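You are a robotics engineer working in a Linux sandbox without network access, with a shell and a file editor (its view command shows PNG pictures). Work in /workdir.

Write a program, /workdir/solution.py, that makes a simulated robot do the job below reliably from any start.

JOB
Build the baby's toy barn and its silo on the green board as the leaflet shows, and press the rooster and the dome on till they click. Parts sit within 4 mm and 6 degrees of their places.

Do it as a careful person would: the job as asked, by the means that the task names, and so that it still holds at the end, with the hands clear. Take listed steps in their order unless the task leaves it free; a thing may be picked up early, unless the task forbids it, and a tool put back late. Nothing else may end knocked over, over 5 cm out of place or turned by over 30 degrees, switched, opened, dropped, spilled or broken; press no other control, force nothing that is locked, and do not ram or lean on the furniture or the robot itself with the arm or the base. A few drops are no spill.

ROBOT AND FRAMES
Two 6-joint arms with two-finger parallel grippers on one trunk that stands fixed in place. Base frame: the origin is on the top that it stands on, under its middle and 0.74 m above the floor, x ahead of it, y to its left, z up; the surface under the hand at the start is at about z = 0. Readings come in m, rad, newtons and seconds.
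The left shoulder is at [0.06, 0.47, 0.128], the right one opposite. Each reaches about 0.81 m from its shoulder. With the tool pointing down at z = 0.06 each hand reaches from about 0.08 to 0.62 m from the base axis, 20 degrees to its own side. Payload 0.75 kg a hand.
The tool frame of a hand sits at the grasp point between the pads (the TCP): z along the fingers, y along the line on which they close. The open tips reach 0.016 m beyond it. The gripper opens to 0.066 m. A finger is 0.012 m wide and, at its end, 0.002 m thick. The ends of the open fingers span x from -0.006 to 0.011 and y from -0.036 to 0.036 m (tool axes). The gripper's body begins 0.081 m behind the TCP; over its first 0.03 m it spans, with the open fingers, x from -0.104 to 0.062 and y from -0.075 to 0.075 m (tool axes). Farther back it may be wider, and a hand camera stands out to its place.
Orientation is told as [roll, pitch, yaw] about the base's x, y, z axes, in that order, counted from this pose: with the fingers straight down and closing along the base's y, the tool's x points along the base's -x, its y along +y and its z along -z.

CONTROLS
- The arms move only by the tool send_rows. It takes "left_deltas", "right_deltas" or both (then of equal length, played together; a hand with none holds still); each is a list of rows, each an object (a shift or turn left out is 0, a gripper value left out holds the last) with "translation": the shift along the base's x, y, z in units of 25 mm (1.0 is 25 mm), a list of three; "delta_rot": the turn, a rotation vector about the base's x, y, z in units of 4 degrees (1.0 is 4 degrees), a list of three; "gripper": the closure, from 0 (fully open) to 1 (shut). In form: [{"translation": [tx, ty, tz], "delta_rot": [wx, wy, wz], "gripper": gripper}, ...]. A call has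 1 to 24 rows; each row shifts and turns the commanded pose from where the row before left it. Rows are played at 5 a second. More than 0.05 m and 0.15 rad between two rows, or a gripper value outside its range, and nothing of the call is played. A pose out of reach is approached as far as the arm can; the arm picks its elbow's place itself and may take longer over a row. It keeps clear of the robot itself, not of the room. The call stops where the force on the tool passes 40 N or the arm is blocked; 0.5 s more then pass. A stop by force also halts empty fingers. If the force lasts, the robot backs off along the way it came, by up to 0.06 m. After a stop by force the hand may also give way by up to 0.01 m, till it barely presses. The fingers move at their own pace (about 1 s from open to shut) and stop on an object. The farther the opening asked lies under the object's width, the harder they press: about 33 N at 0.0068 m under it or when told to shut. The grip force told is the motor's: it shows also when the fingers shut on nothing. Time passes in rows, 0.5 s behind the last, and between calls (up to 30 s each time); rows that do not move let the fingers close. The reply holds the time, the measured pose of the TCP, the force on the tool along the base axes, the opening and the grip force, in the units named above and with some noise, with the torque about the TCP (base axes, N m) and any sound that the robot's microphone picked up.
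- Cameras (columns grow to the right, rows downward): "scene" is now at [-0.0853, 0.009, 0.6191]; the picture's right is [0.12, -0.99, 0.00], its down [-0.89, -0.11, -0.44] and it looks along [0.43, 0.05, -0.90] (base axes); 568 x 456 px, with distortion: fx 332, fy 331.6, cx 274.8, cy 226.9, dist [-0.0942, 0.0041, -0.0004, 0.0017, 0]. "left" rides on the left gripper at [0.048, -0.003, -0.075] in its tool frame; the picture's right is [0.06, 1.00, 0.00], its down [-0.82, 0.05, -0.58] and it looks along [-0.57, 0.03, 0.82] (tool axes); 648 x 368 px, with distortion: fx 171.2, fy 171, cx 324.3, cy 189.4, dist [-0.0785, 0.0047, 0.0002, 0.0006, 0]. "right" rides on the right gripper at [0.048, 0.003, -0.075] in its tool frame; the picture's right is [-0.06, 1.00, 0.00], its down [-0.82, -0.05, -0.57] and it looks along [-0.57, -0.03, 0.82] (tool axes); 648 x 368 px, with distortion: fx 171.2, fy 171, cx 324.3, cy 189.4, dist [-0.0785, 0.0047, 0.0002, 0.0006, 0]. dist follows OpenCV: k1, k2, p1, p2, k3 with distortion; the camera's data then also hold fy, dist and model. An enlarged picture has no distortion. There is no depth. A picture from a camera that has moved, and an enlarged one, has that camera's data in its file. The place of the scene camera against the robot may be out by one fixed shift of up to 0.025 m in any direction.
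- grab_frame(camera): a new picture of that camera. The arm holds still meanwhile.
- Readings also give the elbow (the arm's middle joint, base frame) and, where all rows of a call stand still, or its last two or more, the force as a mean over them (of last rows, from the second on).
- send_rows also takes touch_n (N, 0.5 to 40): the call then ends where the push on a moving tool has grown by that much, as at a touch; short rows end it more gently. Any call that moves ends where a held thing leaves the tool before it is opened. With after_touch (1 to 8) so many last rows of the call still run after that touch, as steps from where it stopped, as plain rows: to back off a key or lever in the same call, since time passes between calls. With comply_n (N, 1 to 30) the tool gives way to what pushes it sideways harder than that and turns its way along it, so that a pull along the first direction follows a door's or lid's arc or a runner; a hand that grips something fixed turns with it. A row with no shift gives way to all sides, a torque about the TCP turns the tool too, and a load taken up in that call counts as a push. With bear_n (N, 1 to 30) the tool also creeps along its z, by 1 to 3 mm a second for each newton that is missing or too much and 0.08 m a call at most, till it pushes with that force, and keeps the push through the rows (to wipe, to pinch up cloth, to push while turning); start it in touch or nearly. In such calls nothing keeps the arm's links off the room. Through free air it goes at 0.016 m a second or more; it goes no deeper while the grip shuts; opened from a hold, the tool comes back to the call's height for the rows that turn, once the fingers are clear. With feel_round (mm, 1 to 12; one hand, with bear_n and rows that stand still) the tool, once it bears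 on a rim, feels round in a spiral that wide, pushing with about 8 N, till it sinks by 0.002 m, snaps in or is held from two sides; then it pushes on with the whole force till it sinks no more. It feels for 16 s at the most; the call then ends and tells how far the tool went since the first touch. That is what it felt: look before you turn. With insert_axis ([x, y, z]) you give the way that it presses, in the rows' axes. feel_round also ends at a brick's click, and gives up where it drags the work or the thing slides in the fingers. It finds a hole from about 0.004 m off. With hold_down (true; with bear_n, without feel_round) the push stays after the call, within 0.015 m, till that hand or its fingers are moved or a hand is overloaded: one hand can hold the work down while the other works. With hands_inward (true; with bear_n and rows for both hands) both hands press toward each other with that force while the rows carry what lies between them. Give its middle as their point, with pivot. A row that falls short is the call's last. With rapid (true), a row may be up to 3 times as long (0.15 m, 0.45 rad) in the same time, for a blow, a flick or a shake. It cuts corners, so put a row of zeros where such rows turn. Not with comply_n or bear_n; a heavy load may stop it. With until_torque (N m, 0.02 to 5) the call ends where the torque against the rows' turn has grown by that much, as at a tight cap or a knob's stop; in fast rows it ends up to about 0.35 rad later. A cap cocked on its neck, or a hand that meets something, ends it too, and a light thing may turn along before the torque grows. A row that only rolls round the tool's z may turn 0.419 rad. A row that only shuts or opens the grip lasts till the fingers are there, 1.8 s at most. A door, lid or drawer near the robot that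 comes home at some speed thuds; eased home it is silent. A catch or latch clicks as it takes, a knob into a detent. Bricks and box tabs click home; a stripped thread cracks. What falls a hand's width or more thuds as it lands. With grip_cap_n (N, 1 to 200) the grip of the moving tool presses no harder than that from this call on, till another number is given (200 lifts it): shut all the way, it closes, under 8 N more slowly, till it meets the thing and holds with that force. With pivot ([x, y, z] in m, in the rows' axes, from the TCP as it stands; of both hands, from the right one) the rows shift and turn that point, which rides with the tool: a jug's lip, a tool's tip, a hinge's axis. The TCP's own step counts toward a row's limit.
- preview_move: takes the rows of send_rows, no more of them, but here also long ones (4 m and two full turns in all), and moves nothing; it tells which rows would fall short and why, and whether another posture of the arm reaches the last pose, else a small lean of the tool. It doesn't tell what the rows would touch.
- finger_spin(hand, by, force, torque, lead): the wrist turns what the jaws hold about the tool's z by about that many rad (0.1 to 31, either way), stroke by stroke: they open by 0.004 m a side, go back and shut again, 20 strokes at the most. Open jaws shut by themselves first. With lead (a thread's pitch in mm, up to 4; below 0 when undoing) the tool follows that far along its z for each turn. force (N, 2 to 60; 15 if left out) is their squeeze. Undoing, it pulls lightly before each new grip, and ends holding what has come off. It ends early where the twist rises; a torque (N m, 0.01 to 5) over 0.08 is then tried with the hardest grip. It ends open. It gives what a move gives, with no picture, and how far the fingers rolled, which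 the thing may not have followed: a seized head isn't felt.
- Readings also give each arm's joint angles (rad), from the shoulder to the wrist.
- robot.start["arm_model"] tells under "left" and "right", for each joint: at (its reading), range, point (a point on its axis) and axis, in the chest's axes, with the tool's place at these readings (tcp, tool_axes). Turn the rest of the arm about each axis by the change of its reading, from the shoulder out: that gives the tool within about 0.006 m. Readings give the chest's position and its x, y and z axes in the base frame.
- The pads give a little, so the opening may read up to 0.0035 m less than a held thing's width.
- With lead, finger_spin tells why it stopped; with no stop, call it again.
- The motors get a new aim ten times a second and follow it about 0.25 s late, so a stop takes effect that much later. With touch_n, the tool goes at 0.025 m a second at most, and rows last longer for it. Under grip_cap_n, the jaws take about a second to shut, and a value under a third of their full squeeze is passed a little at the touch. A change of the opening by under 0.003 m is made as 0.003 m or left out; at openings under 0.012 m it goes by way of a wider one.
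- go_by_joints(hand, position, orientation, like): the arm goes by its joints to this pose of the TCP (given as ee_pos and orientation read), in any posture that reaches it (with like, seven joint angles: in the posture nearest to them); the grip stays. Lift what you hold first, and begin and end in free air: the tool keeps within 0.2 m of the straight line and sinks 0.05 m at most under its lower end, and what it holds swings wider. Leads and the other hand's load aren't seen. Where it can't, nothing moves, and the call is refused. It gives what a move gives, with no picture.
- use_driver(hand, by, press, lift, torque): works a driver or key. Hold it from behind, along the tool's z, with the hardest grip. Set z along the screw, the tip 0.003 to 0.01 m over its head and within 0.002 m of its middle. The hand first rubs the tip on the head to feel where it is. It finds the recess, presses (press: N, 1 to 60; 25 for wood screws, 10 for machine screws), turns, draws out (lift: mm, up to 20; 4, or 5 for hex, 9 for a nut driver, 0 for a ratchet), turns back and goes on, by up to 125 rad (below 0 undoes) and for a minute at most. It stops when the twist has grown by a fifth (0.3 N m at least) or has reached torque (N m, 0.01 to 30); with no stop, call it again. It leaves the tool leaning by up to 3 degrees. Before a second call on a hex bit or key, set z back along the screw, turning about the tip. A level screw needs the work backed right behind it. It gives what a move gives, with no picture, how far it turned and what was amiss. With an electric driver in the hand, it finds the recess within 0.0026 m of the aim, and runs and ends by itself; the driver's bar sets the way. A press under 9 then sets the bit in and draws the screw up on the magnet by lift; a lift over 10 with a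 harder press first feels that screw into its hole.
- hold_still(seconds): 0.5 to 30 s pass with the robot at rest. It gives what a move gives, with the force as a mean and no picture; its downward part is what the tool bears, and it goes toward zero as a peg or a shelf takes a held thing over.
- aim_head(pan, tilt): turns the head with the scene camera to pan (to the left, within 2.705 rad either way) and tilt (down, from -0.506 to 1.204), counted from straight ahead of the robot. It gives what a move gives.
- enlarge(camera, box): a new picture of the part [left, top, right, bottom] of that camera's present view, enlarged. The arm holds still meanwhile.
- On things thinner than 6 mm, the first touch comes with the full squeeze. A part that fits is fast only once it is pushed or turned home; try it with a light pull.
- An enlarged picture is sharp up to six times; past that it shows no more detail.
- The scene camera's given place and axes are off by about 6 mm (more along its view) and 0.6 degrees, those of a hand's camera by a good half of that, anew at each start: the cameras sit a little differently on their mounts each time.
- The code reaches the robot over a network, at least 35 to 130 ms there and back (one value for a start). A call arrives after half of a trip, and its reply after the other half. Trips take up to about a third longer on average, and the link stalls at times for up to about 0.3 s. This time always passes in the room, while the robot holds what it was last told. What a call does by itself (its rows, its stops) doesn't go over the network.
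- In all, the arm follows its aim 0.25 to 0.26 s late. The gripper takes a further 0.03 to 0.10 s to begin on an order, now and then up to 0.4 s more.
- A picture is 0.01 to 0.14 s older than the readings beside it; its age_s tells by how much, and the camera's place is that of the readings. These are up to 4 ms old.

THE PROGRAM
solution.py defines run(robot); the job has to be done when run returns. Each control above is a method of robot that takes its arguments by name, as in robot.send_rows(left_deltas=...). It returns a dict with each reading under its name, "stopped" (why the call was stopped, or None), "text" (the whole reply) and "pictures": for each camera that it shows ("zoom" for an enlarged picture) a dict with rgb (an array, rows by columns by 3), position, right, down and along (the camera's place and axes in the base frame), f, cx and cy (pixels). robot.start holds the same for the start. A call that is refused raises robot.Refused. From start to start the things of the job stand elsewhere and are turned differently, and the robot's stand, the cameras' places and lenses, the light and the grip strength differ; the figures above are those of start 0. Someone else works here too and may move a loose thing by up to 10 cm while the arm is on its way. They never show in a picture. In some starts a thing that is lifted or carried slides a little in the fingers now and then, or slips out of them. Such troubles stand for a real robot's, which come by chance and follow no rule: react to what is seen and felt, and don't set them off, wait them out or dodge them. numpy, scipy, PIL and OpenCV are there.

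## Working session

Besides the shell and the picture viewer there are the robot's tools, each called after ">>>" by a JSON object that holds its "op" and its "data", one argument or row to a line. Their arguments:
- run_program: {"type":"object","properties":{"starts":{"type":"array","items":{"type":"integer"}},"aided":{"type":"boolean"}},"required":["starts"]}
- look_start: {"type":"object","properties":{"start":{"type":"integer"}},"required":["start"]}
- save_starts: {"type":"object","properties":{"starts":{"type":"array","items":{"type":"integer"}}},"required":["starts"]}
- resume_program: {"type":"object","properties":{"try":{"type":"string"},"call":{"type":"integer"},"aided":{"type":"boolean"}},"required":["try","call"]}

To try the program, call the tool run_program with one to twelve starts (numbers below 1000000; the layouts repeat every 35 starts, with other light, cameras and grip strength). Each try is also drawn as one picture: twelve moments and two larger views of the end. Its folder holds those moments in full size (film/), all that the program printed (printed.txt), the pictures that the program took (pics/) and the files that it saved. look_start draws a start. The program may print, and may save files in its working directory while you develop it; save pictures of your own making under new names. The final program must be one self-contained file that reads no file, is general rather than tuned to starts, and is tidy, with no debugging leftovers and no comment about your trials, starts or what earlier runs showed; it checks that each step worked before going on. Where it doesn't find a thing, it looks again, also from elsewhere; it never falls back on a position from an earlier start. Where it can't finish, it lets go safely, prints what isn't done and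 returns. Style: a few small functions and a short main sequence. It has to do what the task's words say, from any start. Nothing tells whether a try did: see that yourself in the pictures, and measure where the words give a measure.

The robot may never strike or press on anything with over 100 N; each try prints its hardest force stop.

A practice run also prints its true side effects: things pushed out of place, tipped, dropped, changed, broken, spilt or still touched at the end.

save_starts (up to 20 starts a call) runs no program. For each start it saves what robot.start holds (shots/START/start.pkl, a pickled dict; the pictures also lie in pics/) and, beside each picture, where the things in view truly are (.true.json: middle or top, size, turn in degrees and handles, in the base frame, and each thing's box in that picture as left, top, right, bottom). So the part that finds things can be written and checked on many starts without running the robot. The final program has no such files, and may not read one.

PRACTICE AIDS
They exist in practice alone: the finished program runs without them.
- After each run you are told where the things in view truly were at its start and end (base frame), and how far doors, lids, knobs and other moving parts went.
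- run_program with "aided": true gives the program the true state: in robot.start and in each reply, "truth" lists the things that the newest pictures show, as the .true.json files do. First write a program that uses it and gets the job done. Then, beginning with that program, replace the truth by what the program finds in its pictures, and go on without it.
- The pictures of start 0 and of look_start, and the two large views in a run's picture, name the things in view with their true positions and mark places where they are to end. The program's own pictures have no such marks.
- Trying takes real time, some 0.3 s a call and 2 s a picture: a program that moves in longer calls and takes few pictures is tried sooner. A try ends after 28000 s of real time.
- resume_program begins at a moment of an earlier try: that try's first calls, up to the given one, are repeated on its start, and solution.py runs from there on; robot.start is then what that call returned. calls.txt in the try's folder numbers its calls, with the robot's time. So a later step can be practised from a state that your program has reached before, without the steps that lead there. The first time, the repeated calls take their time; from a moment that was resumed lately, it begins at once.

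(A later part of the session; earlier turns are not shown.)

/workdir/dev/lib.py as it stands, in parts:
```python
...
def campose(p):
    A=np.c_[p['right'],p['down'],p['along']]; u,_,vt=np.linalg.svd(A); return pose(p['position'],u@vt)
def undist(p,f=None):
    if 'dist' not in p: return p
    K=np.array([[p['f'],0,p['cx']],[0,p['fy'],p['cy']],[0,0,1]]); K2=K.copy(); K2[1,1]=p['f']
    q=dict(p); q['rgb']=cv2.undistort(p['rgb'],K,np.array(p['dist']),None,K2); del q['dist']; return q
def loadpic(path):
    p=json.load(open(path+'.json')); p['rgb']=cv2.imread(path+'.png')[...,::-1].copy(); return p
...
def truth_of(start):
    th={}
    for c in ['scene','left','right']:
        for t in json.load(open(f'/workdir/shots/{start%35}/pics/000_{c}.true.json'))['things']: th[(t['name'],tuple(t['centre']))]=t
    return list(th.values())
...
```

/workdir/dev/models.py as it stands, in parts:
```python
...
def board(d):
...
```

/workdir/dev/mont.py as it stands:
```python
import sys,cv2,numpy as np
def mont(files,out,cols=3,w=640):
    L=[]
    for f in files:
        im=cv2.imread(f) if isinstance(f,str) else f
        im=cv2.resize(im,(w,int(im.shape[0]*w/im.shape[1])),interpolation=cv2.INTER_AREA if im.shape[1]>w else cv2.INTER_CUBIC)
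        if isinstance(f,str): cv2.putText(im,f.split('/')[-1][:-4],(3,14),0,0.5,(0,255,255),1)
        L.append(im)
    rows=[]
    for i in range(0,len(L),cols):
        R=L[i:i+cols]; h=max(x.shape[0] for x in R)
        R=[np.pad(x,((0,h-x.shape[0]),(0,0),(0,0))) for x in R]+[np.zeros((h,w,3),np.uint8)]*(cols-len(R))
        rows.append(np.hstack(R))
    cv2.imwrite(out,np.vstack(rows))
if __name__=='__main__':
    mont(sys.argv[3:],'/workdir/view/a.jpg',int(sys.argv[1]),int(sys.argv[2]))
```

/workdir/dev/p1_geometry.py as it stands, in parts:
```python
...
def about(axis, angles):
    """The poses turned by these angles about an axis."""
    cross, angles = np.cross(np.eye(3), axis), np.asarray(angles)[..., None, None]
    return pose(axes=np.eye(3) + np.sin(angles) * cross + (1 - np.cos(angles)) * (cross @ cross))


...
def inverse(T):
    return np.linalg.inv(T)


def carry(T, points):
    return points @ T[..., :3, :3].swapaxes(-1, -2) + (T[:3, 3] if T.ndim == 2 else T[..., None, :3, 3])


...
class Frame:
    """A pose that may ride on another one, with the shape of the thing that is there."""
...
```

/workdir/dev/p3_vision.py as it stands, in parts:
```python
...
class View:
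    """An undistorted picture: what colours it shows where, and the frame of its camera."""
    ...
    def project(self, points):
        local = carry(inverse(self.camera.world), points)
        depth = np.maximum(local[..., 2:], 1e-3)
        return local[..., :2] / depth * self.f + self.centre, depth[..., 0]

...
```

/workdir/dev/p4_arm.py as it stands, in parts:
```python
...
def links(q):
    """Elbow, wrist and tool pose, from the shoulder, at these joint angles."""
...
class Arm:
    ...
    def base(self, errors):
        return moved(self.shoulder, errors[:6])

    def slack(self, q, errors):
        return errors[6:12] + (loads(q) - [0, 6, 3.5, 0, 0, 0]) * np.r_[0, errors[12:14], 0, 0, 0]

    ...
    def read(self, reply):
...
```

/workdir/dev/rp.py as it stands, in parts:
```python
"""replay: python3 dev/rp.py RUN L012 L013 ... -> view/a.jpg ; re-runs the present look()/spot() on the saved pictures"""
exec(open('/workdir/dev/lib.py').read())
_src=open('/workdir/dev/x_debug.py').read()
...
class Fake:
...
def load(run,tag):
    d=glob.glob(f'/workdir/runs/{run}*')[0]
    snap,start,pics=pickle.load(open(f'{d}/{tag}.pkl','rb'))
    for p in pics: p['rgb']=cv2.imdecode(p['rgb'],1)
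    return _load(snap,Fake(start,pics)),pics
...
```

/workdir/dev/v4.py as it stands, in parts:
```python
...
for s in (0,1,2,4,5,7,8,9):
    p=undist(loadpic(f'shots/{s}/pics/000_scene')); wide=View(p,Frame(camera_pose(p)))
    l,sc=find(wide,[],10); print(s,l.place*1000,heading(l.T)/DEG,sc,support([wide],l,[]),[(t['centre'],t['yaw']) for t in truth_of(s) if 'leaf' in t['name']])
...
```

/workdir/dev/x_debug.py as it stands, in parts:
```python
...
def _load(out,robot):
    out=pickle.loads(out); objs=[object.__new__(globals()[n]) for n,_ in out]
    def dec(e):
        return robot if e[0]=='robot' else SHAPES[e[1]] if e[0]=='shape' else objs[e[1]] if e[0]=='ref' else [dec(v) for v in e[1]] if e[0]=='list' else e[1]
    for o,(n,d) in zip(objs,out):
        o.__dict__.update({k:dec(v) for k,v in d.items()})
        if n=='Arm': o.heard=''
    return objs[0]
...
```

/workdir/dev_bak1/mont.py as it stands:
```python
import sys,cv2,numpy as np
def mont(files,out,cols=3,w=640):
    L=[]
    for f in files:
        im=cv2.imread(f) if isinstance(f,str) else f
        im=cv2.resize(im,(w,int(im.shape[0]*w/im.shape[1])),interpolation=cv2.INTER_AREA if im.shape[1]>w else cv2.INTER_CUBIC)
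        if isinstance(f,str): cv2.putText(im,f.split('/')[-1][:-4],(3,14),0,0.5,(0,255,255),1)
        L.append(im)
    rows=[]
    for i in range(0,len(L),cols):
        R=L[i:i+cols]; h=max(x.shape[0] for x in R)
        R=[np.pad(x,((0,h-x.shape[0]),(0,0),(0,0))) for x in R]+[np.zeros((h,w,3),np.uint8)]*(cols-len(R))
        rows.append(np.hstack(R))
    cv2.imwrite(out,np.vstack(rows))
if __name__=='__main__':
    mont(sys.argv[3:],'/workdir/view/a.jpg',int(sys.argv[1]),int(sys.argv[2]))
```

View /workdir/view/a.jpg

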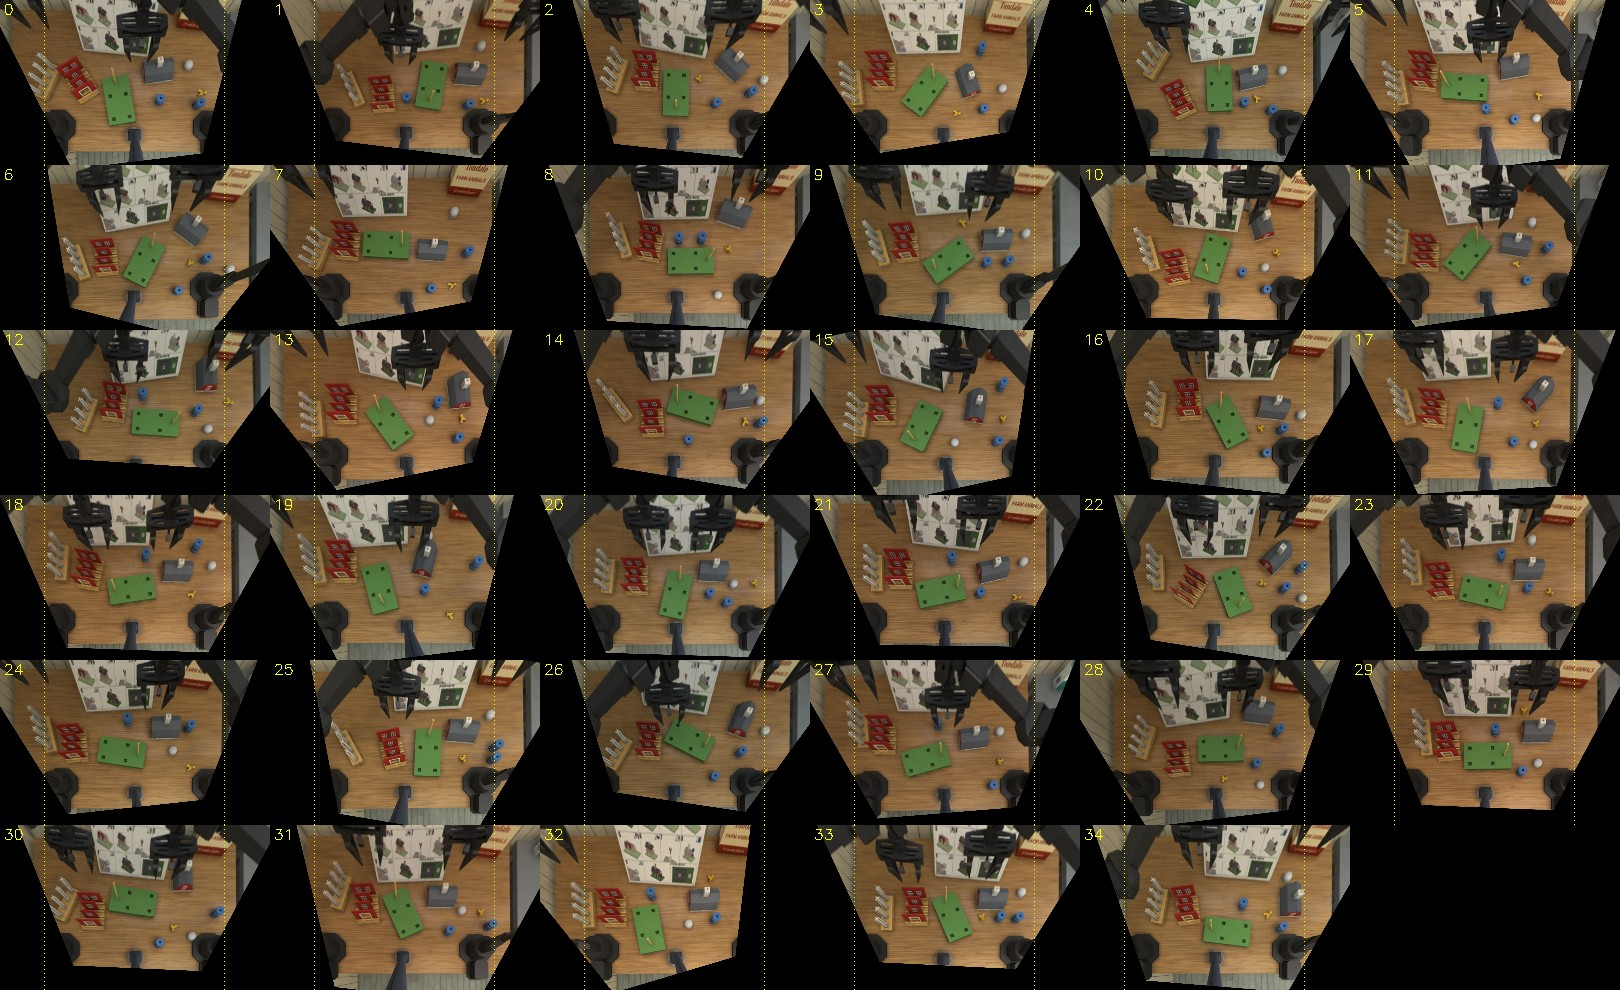

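```bash
cd /workdir; python3 - <<'E'
exec(open('/workdir/dev/lib.py').read())
ims=[]
for s in range(35):
    p=undist(loadpic(f'shots/{s}/pics/000_scene')); T=campose(p)
    xs=np.linspace(0.9,0,225); ys=np.linspace(0.95,0.45,125)
    P=np.dstack([*np.meshgrid(xs,ys,indexing='ij'),np.zeros((225,125))])
    L=carry(inverse(T),P.reshape(-1,3)); px=(L[:,:2]/np.maximum(L[:,2:],1e-3)*p['f']+[p['cx'],p['cy']]).reshape(225,125,2).astype(np.float32)
    im=cv2.remap(p['rgb'][...,::-1].copy(),px,None,cv2.INTER_LINEAR)
    for y in (0.6,0.7,0.8):
        c=int((0.95-y)/0.5*124); im[::4,c]=(0,255,255)
    cv2.putText(im,str(s),(3,14),0,.5,(0,255,255),1); ims.append(im)
ims.append(np.zeros_like(ims[0]))
cv2.imwrite('view/a.jpg',np.vstack([np.hstack(ims[i*12:i*12+12]) for i in range(3)]),[1,90])
for s in range(35):
    print(s,[ (t['centre'][:2],t['yaw']) for t in truth_of(s) if 'farm' in t['name']],end='; ')
E
```

```text
0 []; 1 [([0.725, -0.57], -97.0)]; 2 []; 3 [([0.725, -0.37], -97.0)]; 4 []; 5 []; 6 []; 7 [([0.725, -0.37], -97.0)]; 8 []; 9 []; 10 []; 11 []; 12 []; 13 []; 14 []; 15 []; 16 []; 17 []; 18 []; 19 []; 20 []; 21 []; 22 []; 23 []; 24 []; 25 []; 26 []; 27 []; 28 []; 29 []; 30 []; 31 []; 32 []; 33 []; 34 []; 
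```

View /workdir/view/a.jpg

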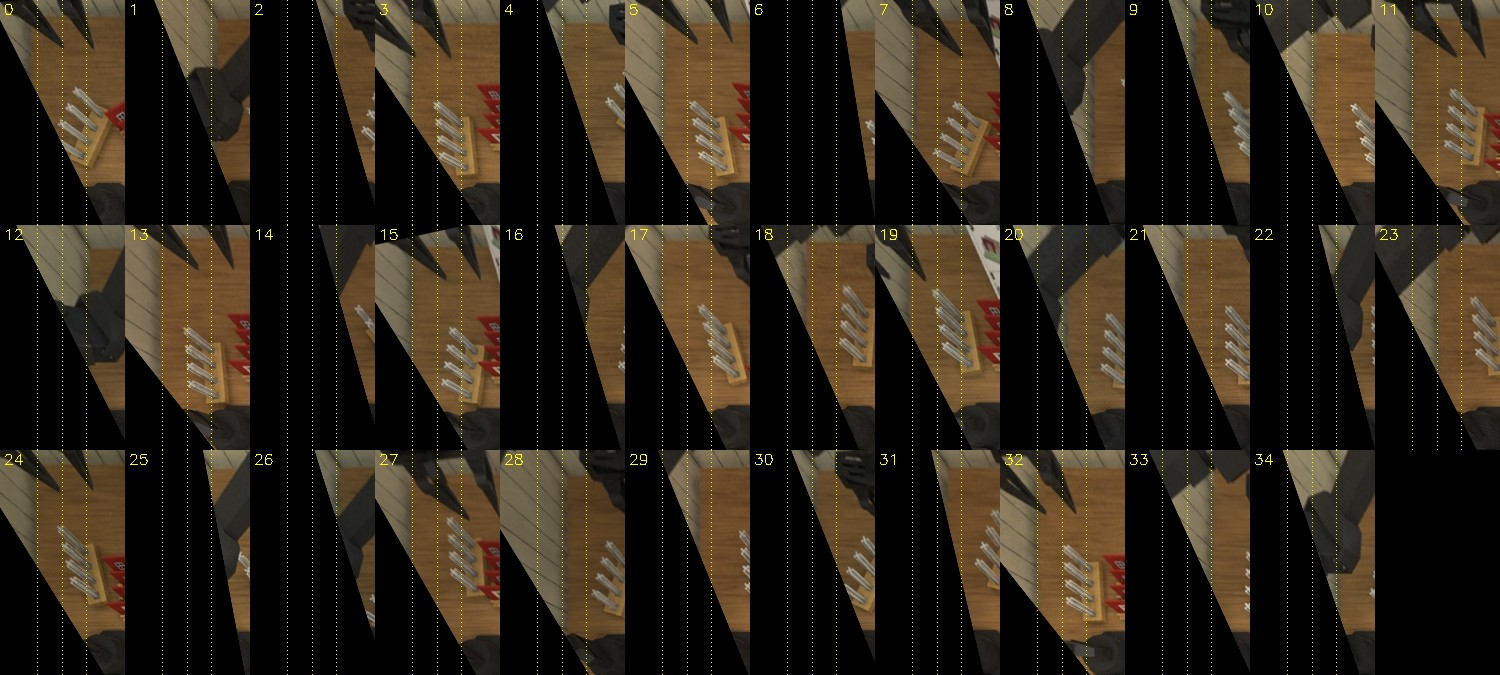

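```bash
cd /workdir; cp solution.py /tmp/solution_prev.py; cat > solution.py <<'E'
def run(robot):
    for pan,tilt in ((0.7,0.7),(1.4,0.5),(2.2,0.5),(2.7,0.9),(-0.7,0.7),(-1.4,0.5),(-2.2,0.5),(1.5,-0.1),(0,0.1)):
        robot.aim_head(pan=pan,tilt=tilt); robot.grab_frame(camera="scene")
E
```

```text
(no output)
```

>>> {"op": "run_program", "data": {
  "starts": [1,3],
  "aided": true
}}

```text
start 1: the program ran to its end; ended at 20 s after 18 calls; force stops 0; side effects: none; picture: runs/019_start1/film.png
truly, at the start (base frame, m): barn board middle [0.304, -0.158, 0.065], turned 171.0 degrees; window wall middle [0.309, 0.152, 0.05], turned -85.0 degrees; end wall middle [0.259, 0.148, 0.05], turned -85.0 degrees; end wall middle [0.209, 0.144, 0.05], turned -85.0 degrees; door wall middle [0.159, 0.139, 0.05], turned -85.0 degrees; corner post middle [0.204, 0.302, 0.055], turned -66.0 degrees; corner post middle [0.256, 0.325, 0.055], turned -66.0 degrees; corner post middle [0.307, 0.347, 0.055], turned -66.0 degrees; corner post middle [0.358, 0.37, 0.055], turned -66.0 degrees; barn roof middle [0.38, -0.392, 0.049], turned -94.0 degrees; silo drum middle [0.22, -0.004, 0.024], turned -130.0 degrees; silo drum middle [0.179, -0.388, 0.024], turned -167.0 degrees; rooster vane middle [0.213, -0.494, 0.006], turned -166.0 degrees; silo dome middle [0.555, -0.472, 0.017], turned 41.0 degrees; slotted stand middle [0.234, 0.146, 0.011], turned -85.0 degrees; farm animals box middle [0.725, -0.57, 0.07], turned -97.0 degrees
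truly, at the end (base frame, m): barn board middle [0.304, -0.158, 0.065], turned 171.0 degrees; window wall middle [0.309, 0.152, 0.05], turned -85.0 degrees; end wall middle [0.259, 0.148, 0.05], turned -85.0 degrees; end wall middle [0.209, 0.144, 0.05], turned -85.0 degrees; door wall middle [0.159, 0.139, 0.05], turned -85.0 degrees; corner post middle [0.204, 0.302, 0.055], turned -66.0 degrees; corner post middle [0.256, 0.325, 0.055], turned -66.0 degrees; corner post middle [0.307, 0.347, 0.055], turned -66.0 degrees; corner post middle [0.358, 0.37, 0.055], turned -66.0 degrees; barn roof middle [0.38, -0.392, 0.049], turned -94.0 degrees; silo drum middle [0.22, -0.004, 0.024], turned -130.0 degrees; silo drum middle [0.179, -0.388, 0.024], turned -167.0 degrees; rooster vane middle [0.213, -0.494, 0.006], turned -166.0 degrees; silo dome middle [0.555, -0.472, 0.017], turned 41.0 degrees; slotted stand middle [0.234, 0.146, 0.011], turned -85.0 degrees; farm animals box middle [0.725, -0.57, 0.07], turned -97.0 degrees

start 3: the program ran to its end; ended at 20 s after 18 calls; force stops 0; side effects: none; picture: runs/019_start3/film.png
truly, at the start (base frame, m): barn board middle [0.28, 0.119, 0.065], turned -37.0 degrees; window wall middle [0.463, 0.384, 0.05], turned -89.0 degrees; end wall middle [0.413, 0.383, 0.05], turned -89.0 degrees; end wall middle [0.363, 0.383, 0.05], turned -89.0 degrees; door wall middle [0.313, 0.382, 0.05], turned -89.0 degrees; corner post middle [0.217, 0.551, 0.055], turned -84.0 degrees; corner post middle [0.272, 0.557, 0.055], turned -84.0 degrees; corner post middle [0.328, 0.562, 0.055], turned -84.0 degrees; corner post middle [0.384, 0.568, 0.055], turned -84.0 degrees; barn roof middle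 [0.342, -0.163, 0.049], turned -162.0 degrees; silo drum middle [0.162, -0.254, 0.024], turned -175.0 degrees; silo drum middle [0.549, -0.244, 0.024], turned -9.0 degrees; rooster vane middle [0.143, -0.086, 0.006], turned -177.0 degrees; silo dome middle [0.301, -0.384, 0.017], turned -14.0 degrees; slotted stand middle [0.388, 0.383, 0.011], turned -89.0 degrees; farm animals box middle [0.725, -0.37, 0.07], turned -97.0 degrees
truly, at the end (base frame, m): barn board middle [0.28, 0.119, 0.065], turned -37.0 degrees; window wall middle [0.463, 0.384, 0.05], turned -89.0 degrees; end wall middle [0.413, 0.383, 0.05], turned -89.0 degrees; end wall middle [0.363, 0.383, 0.05], turned -89.0 degrees; door wall middle [0.313, 0.382, 0.05], turned -89.0 degrees; corner post middle [0.217, 0.551, 0.055], turned -84.0 degrees; corner post middle [0.272, 0.557, 0.055], turned -84.0 degrees; corner post middle [0.328, 0.562, 0.055], turned -84.0 degrees; corner post middle [0.384, 0.568, 0.055], turned -84.0 degrees; barn roof middle [0.342, -0.163, 0.049], turned -162.0 degrees; silo drum middle [0.162, -0.254, 0.024], turned -175.0 degrees; silo drum middle [0.549, -0.244, 0.024], turned -9.0 degrees; rooster vane middle [0.143, -0.086, 0.006], turned -177.0 degrees; silo dome middle [0.301, -0.384, 0.017], turned -14.0 degrees; slotted stand middle [0.388, 0.383, 0.011], turned -89.0 degrees; farm animals box middle [0.725, -0.37, 0.07], turned -97.0 degrees
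```

```bash
cd /workdir; ls runs/019_start1/pics | head -30 | tr '\n' ' '; python3 dev/mont.py 4 400 $(ls runs/019_start1/pics/*scene.png | tail -9) $(ls runs/019_start3/pics/*scene.png | tail -9 | head -3)
```

```text
000_left.json 000_left.png 000_right.json 000_right.png 000_scene.json 000_scene.png 002_scene.json 002_scene.png 004_scene.json 004_scene.png 006_scene.json 006_scene.png 008_scene.json 008_scene.png 010_scene.json 010_scene.png 012_scene.json 012_scene.png 014_scene.json 014_scene.png 016_scene.json 016_scene.png 018_scene.json 018_scene.png 
```

View /workdir/view/a.jpg

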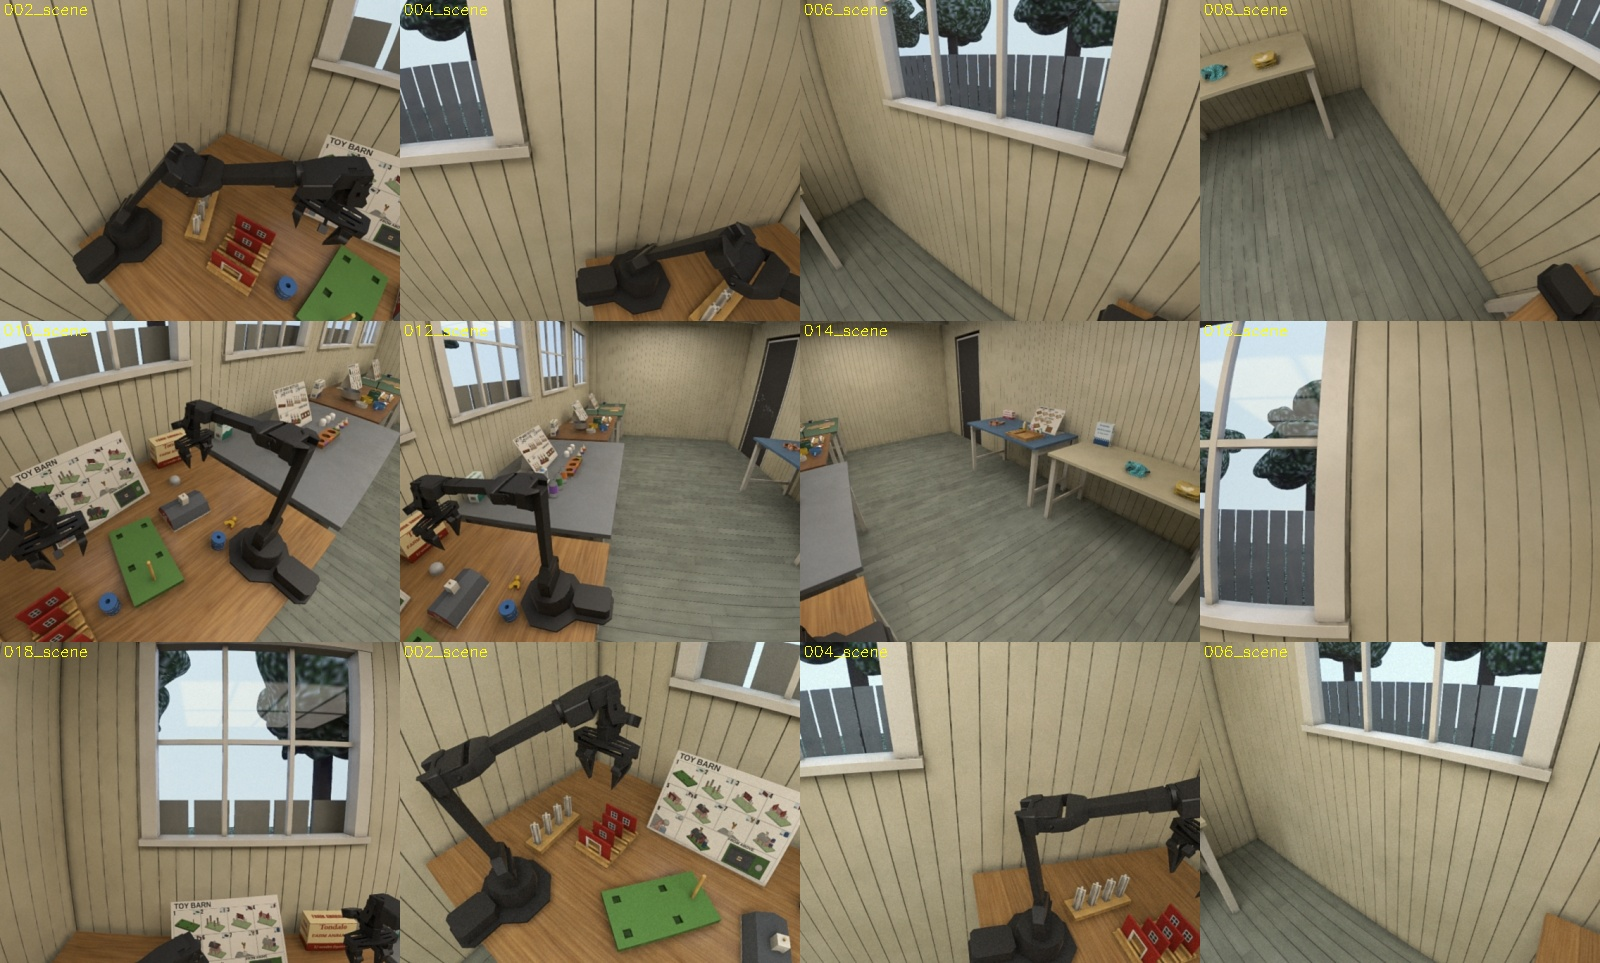

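```bash
cd /workdir; grep -n SOUND runs/018_start2/log.txt; grep -v settle runs/018_start2/log.txt | cut -c1-200 | sed -n '346,380p' | grep -v push; python3 - <<'E'
exec(open('/workdir/dev/rp.py').read().split("if __name__")[0])
ims=[]
for t in ('L126','L130','L151'):
    b,pics=load('018_start2',t)
    for p in pics: ims.append(p['rgb'][...,::-1].copy())
mont(ims,'view/a.jpg',4,400)
E
```

```text
464:  SOUND c853 heard: snap
Mishap: the rooster did not click
==== RECOVER call 734 t766
==== STEP 10 rooster call 747 t777
L152 c748 t777 l hand[-0.4 0.  0.4 -0.1 0. -0. ] roost[0.3 0. -3.5 0. -3. -0.1]0.59/162
L153 c751 t782 l hand[0.3 -0.1 -0.6 -0.2 -0.2 0.2] board[-0.  0.1 0.  0. -0.  0.1]0.97/338 roost[-1.8 0.  4.3 0.1 -3.6 0. ]0.59/175
   miss [-5.6 -1.3 18.6  0.1  3.6  0.1]
L154 c758 t788 l hand[0.2 0.6 -0.2 0.1 0.2 -0.1] board[0.1 0.  0. -0.  0. -0.2]0.99/68 roost[0.6 0.  0. -0.1 1.4 0. ]0.56/186 roof[0.1 -0.2 0. -0.1 -0.  0. ]0.93/616
   miss [-0.1 -0.2 -1.6  0.  -1.7  0.2]
L155 c761 t791 l hand[-0.2 -0.3 0.1 -0. -0.1 -0. ] board[-0. -0.  0.1 -0.  0. -0. ]0.99/68 roost[0. -0.  0.1 -0.1 0.2 -0. ]0.55/185 roof[0.1 -0.1 0. -0.  0.  0. ]0.90/582
   sunk [-0.4 -0.1 -2.9 -0.2 -1.9  0.1] F [-0.5 -1.5  2.5]
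Mishap: the rooster did not click
```

View /workdir/runs/018_start2/film.png

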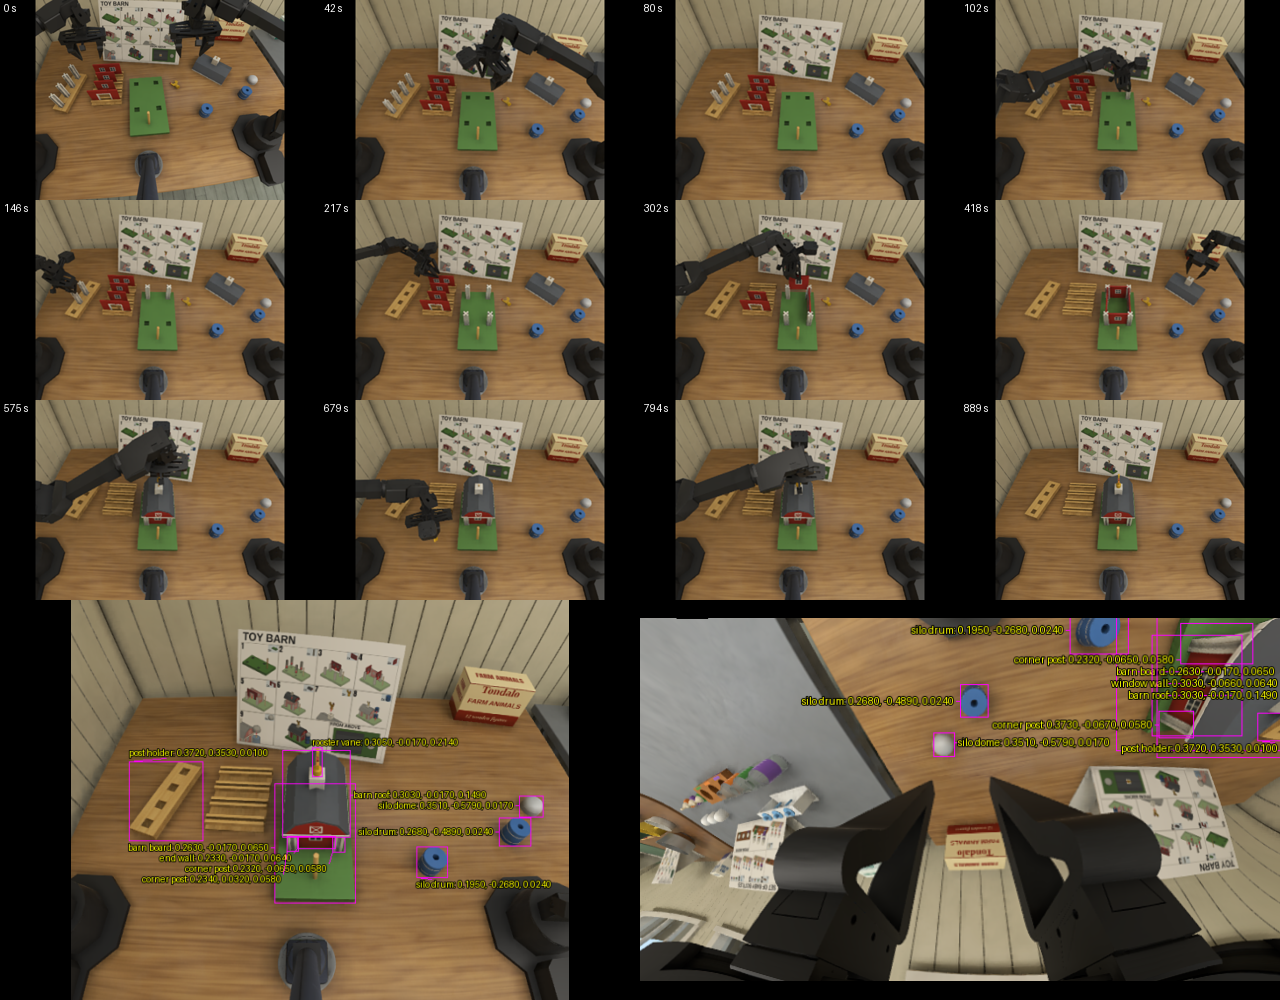

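```bash
cd /workdir; sed -n '440,475p' runs/018_start2/log.txt | cut -c1-200; grep -B3 -A12 "push 0" runs/016_start29/printed.txt | cut -c1-150 | head -40
```

```text
   push 18 [-0.4  0.1  5.8  0.2  0.7 -0.1] F [ 0.3 -1.7 22.8]
   push 21 [-0.3 -0.2  5.7  0.1  0.7  0. ] F [-1.6  5.8 19. ]
   push 24 [ 0.4  0.3  4.1  0.   0.7 -0.2] F [ 1.1 -6.5 31.3]
   push 27 [ 1.1  0.7  3.1 -0.   0.6 -0.3] F [-0.9  3.2 26.5]
   push 30 [ 1.3  0.8  2.6  0.   0.5 -0.2] F [-1.5 -4.2 34.8]
  STOPPED c822 t849.9 stopped in row 2 (left hand): the force on the tool passed its limit at 40 N (the readings are from after the stop); the commanded pose is now the measured one | left_ee_pos: [0.
Mishap: the left arm was stopped: stopped in row 2 (left hand): the force on the tool passed its limit at 40 N (the readings are from after the stop); the commanded pose is now the measured one
==== RECOVER call 822 t850
==== STEP 10 rooster call 835 t861
L161 c836 t861 l hand[-0.  0.1 0.3 0. -0.1 0.1] roost[-2.5 0. -5.6 -0. -3.4 0. ]0.69/169
L162 c839 t866 l hand[-0.2 -0.2 -0.4 -0.2 0.1 0. ] board[-0.  0.1 -0.  0. -0.  0. ]0.95/339 roost[-0.2 0.1 -0.1 -0. -0.6 0.1]0.48/222
   miss [ 0.9  3.  15.7 -0.2  0.7 -0. ]
     settle 0 x1.1
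L163 c842 t869 l hand[0.2 0.3 0.3 0.1 0.1 -0. ] board[0.1 0.  0. -0.  0. -0.2]0.99/68 roost[-0.2 -0.2 0.5 0.2 0.3 -0.1]0.52/219 roof[0. -0.1 0.  0.  0.  0. ]0.96/613
   miss [ 0.  -0.3 -1.2 -0.1 -0.1 -0.1]
L164 c845 t871 l hand[-0.3 -0.3 -0.2 0. -0.1 -0. ] board[-0. -0.  0.1 -0.  0.  0. ]0.96/68 roost[0. -0.  0.2 0.  0.3 -0. ]0.55/222 roof[0. -0.  0. -0.1 0. -0. ]0.90/569
   sunk [-0.8  0.3 -8.3 -0.4 -0.7  0. ] F [-0.3 -0.9  2.3]
   push 0 [-0.7  0.3  0.7 -0.5 -0.1 -0. ] F [ 2.3 -8.1 13.1]
   push 3 [-0.8 -0.1  0.5  0.   0.4 -0.1] F [ 3.1 -8.  16.3]
   push 6 [-0.8 -0.4  0.3  0.3  0.5 -0.2] F [ 3.3 -9.1 17.5]
   push 9 [-0.9 -0.2  0.2  0.3  0.6 -0.1] F [ 1.9 -2.6 15.7]
   push 12 [-0.8 -0.3  0.2  0.3  0.6  0. ] F [-0.6  4.6 12. ]
   push 15 [-0.6 -0.7  0.4  0.2  0.5  0.1] F [ 0.4  5.1 12.4]
   push 18 [-0.5 -0.6  0.3  0.3  0.5  0.4] F [ 2.8 -1.9 20. ]
  SOUND c853 heard: snap
   push 21 [-0.6 -0.3  0.1  0.3  0.5  0.4] F [ 1.3  2.6 18.3]
L165 c858 t884 l hand[-0.  0.2 0.3 -0.1 -0.1 -0. ] board[-0.2 0.4 -0. -0.1 -0. -0.2]0.88/16 roost[0.4 -0.5 0.5 0.4 1. -0. ]0.42/283
PLACED rooster [-0.9  0.   0.  -0.3 -0.8  0.1]
Mishap: the rooster does not sit in its place
Stopped: too many mishaps
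Not done: ['rooster', 'drum', 'drum', 'dome']
```

```bash
cd /workdir; python3 - <<'E'
exec(open('/workdir/dev/lib.py').read())
for s in (1,3):
    p=undist(loadpic(f'runs/019_start{s}/pics/002_scene')); v=View(p,Frame(campose(p)))
    ys=np.arange(0.5,0.9,0.01); xs=np.arange(0.35,0.7,0.02)
    P=np.dstack([*np.meshgrid(xs,ys,indexing='ij'),np.zeros((len(xs),len(ys)))]); px=v.project(P.reshape(-1,3))[0].reshape(len(xs),len(ys),2).astype(np.float32)
    t=cv2.remap(v.tones,px,None,cv2.INTER_LINEAR); print(np.median(t[...,1]-t[...,2],0)); print(np.median(t[...,0],0))
# sill: triangulate its front corner from two starts (robot shifted 0.2)
p=undist(loadpic('runs/019_start1/pics/004_scene')); q=undist(loadpic('runs/019_start3/pics/004_scene'))
cv2.imwrite('view/a.jpg',np.hstack([p['rgb'],q['rgb']])[...,::-1])
E
```

```text
[0.21 0.2  0.16 0.14 0.15 0.14 0.13 0.13 0.12 0.13 0.15 0.15 0.17 0.17 0.17 0.15 0.17 0.22 0.22 0.29 0.33 0.36 0.36 0.37 0.37 0.38 0.38 0.37 0.38 0.37 0.37 0.36 0.36 0.36 0.36 0.36 0.36 0.36 0.36
 0.35]
[3.7  3.72 3.74 3.74 3.74 3.79 3.79 3.82 3.83 3.86 3.85 3.85 3.8  3.8  3.8  3.8  3.79 3.88 4.12 4.27 4.58 4.63 4.7  4.71 4.72 4.72 4.74 4.74 4.75 4.76 4.77 4.78 4.78 4.78 4.79 4.79 4.79 4.8  4.8
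 4.8 ]
[0.86 0.84 0.86 0.84 0.85 0.86 0.84 0.83 0.82 0.83 0.83 0.85 0.84 0.85 0.85 0.83 0.84 0.83 0.84 0.84 0.85 0.86 0.85 0.85 0.85 0.84 0.85 0.85 0.83 0.66 0.4  0.33 0.34 0.34 0.35 0.35 0.35 0.35 0.35
 0.35]
[4.34 4.37 4.38 4.4  4.41 4.39 4.4  4.42 4.42 4.42 4.41 4.42 4.43 4.42 4.41 4.41 4.43 4.42 4.42 4.4  4.38 4.39 4.38 4.38 4.38 4.4  4.4  4.39 4.39 4.42 4.45 4.51 4.59 4.68 4.73 4.75 4.78 4.78 4.79
 4.8 ]
```

View /workdir/view/a.jpg

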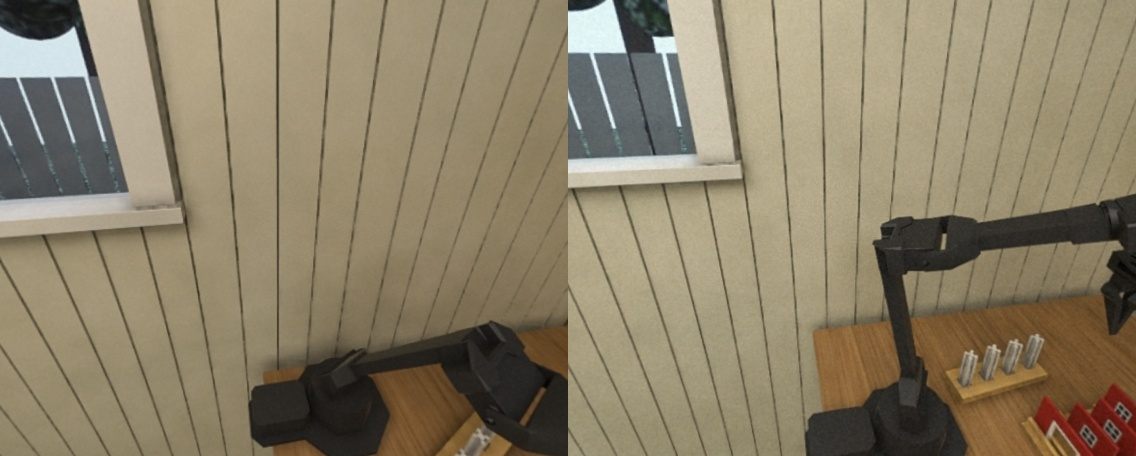

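```bash
cd /workdir; python3 - <<'E'
exec(open('/workdir/dev/lib.py').read())
rays=[]
for s,px,dy in ((1,(182,222),0),(3,(173,178),-0.2)):
    p=undist(loadpic(f'runs/019_start{s}/pics/004_scene')); T=campose(p); r=T[:3,:3]@np.r_[(np.array(px)-[p['cx'],p['cy']])/p['f'],1]
    for y in (0.52,0.55,0.58,0.6): print(s,T[:3,3]+r*(y-dy-T[1,3])/r[1]+[0,dy,0])
E
```

```text
1 [-0.21  0.52  0.48]
1 [-0.22  0.55  0.46]
1 [-0.22  0.58  0.45]
1 [-0.22  0.6   0.44]
3 [-0.22  0.52  0.47]
3 [-0.22  0.55  0.45]
3 [-0.23  0.58  0.44]
3 [-0.23  0.6   0.44]
```

```bash
cd /workdir; python3 - <<'E'
exec(open('/workdir/dev/rp.py').read().split("if __name__")[0])
np.set_printoptions(precision=3)
for f in sorted(glob.glob('/workdir/runs/018_start1/ck*.pkl'))[1:8]:
    c=pickle.load(open(f,'rb')); b=_load(c['bench'],Fake(c['start'],[]))
    a=b.arms[0]; q=a.joints+a.slack(a.joints,a.errors); e,w,t=links(q); B=a.base(a.errors)
    corner=0.3*(about(Z,q[0])@about(Y,q[1]))[:3,2]
    print(c['n'],'q',q[:3],'elbow',carry(B,e),'corner',carry(B,corner))
print(a.errors[:12]); print(b.board.place, b.level[:3,3])
E
python3 - <<'E'
import cv2
im=cv2.imread('/workdir/runs/019_start3/pics/004_scene.png')[190:400,260:480]
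im2=cv2.imread('/workdir/runs/019_start1/pics/012_scene.png')[190:400,100:320]
import numpy as np
cv2.imwrite('/workdir/view/a.jpg',cv2.resize(np.hstack([im,im2]),None,fx=2.5,fy=2.5,interpolation=cv2.INTER_CUBIC))
E
```

```text
62 q [-0.841 -0.444  2.289] elbow [0.014 0.517 0.425] corner [-0.022  0.557  0.4  ]
63 q [-0.841 -0.445  2.186] elbow [0.014 0.517 0.425] corner [-0.022  0.557  0.399]
78 q [ 0.105 -0.573  1.728] elbow [-0.048  0.449  0.413] corner [-0.097  0.444  0.38 ]
121 q [ 0.139 -0.574  1.741] elbow [-0.048  0.445  0.413] corner [-0.098  0.438  0.38 ]
124 q [-0.198 -0.936  1.86 ] elbow [-0.139  0.502  0.354] corner [-0.173  0.509  0.306]
126 q [-0.172 -0.936  1.816] elbow [-0.14   0.496  0.354] corner [-0.174  0.503  0.306]
128 q [-0.153 -0.937  1.79 ] elbow [-0.14   0.493  0.354] corner [-0.175  0.498  0.306]
[ 0.004 -0.008  0.001  0.004 -0.004 -0.    -0.016  0.013 -0.008  0.039  0.     0.015]
[ 0.308 -0.167 -0.   ] [-0.     0.    -0.012]
```

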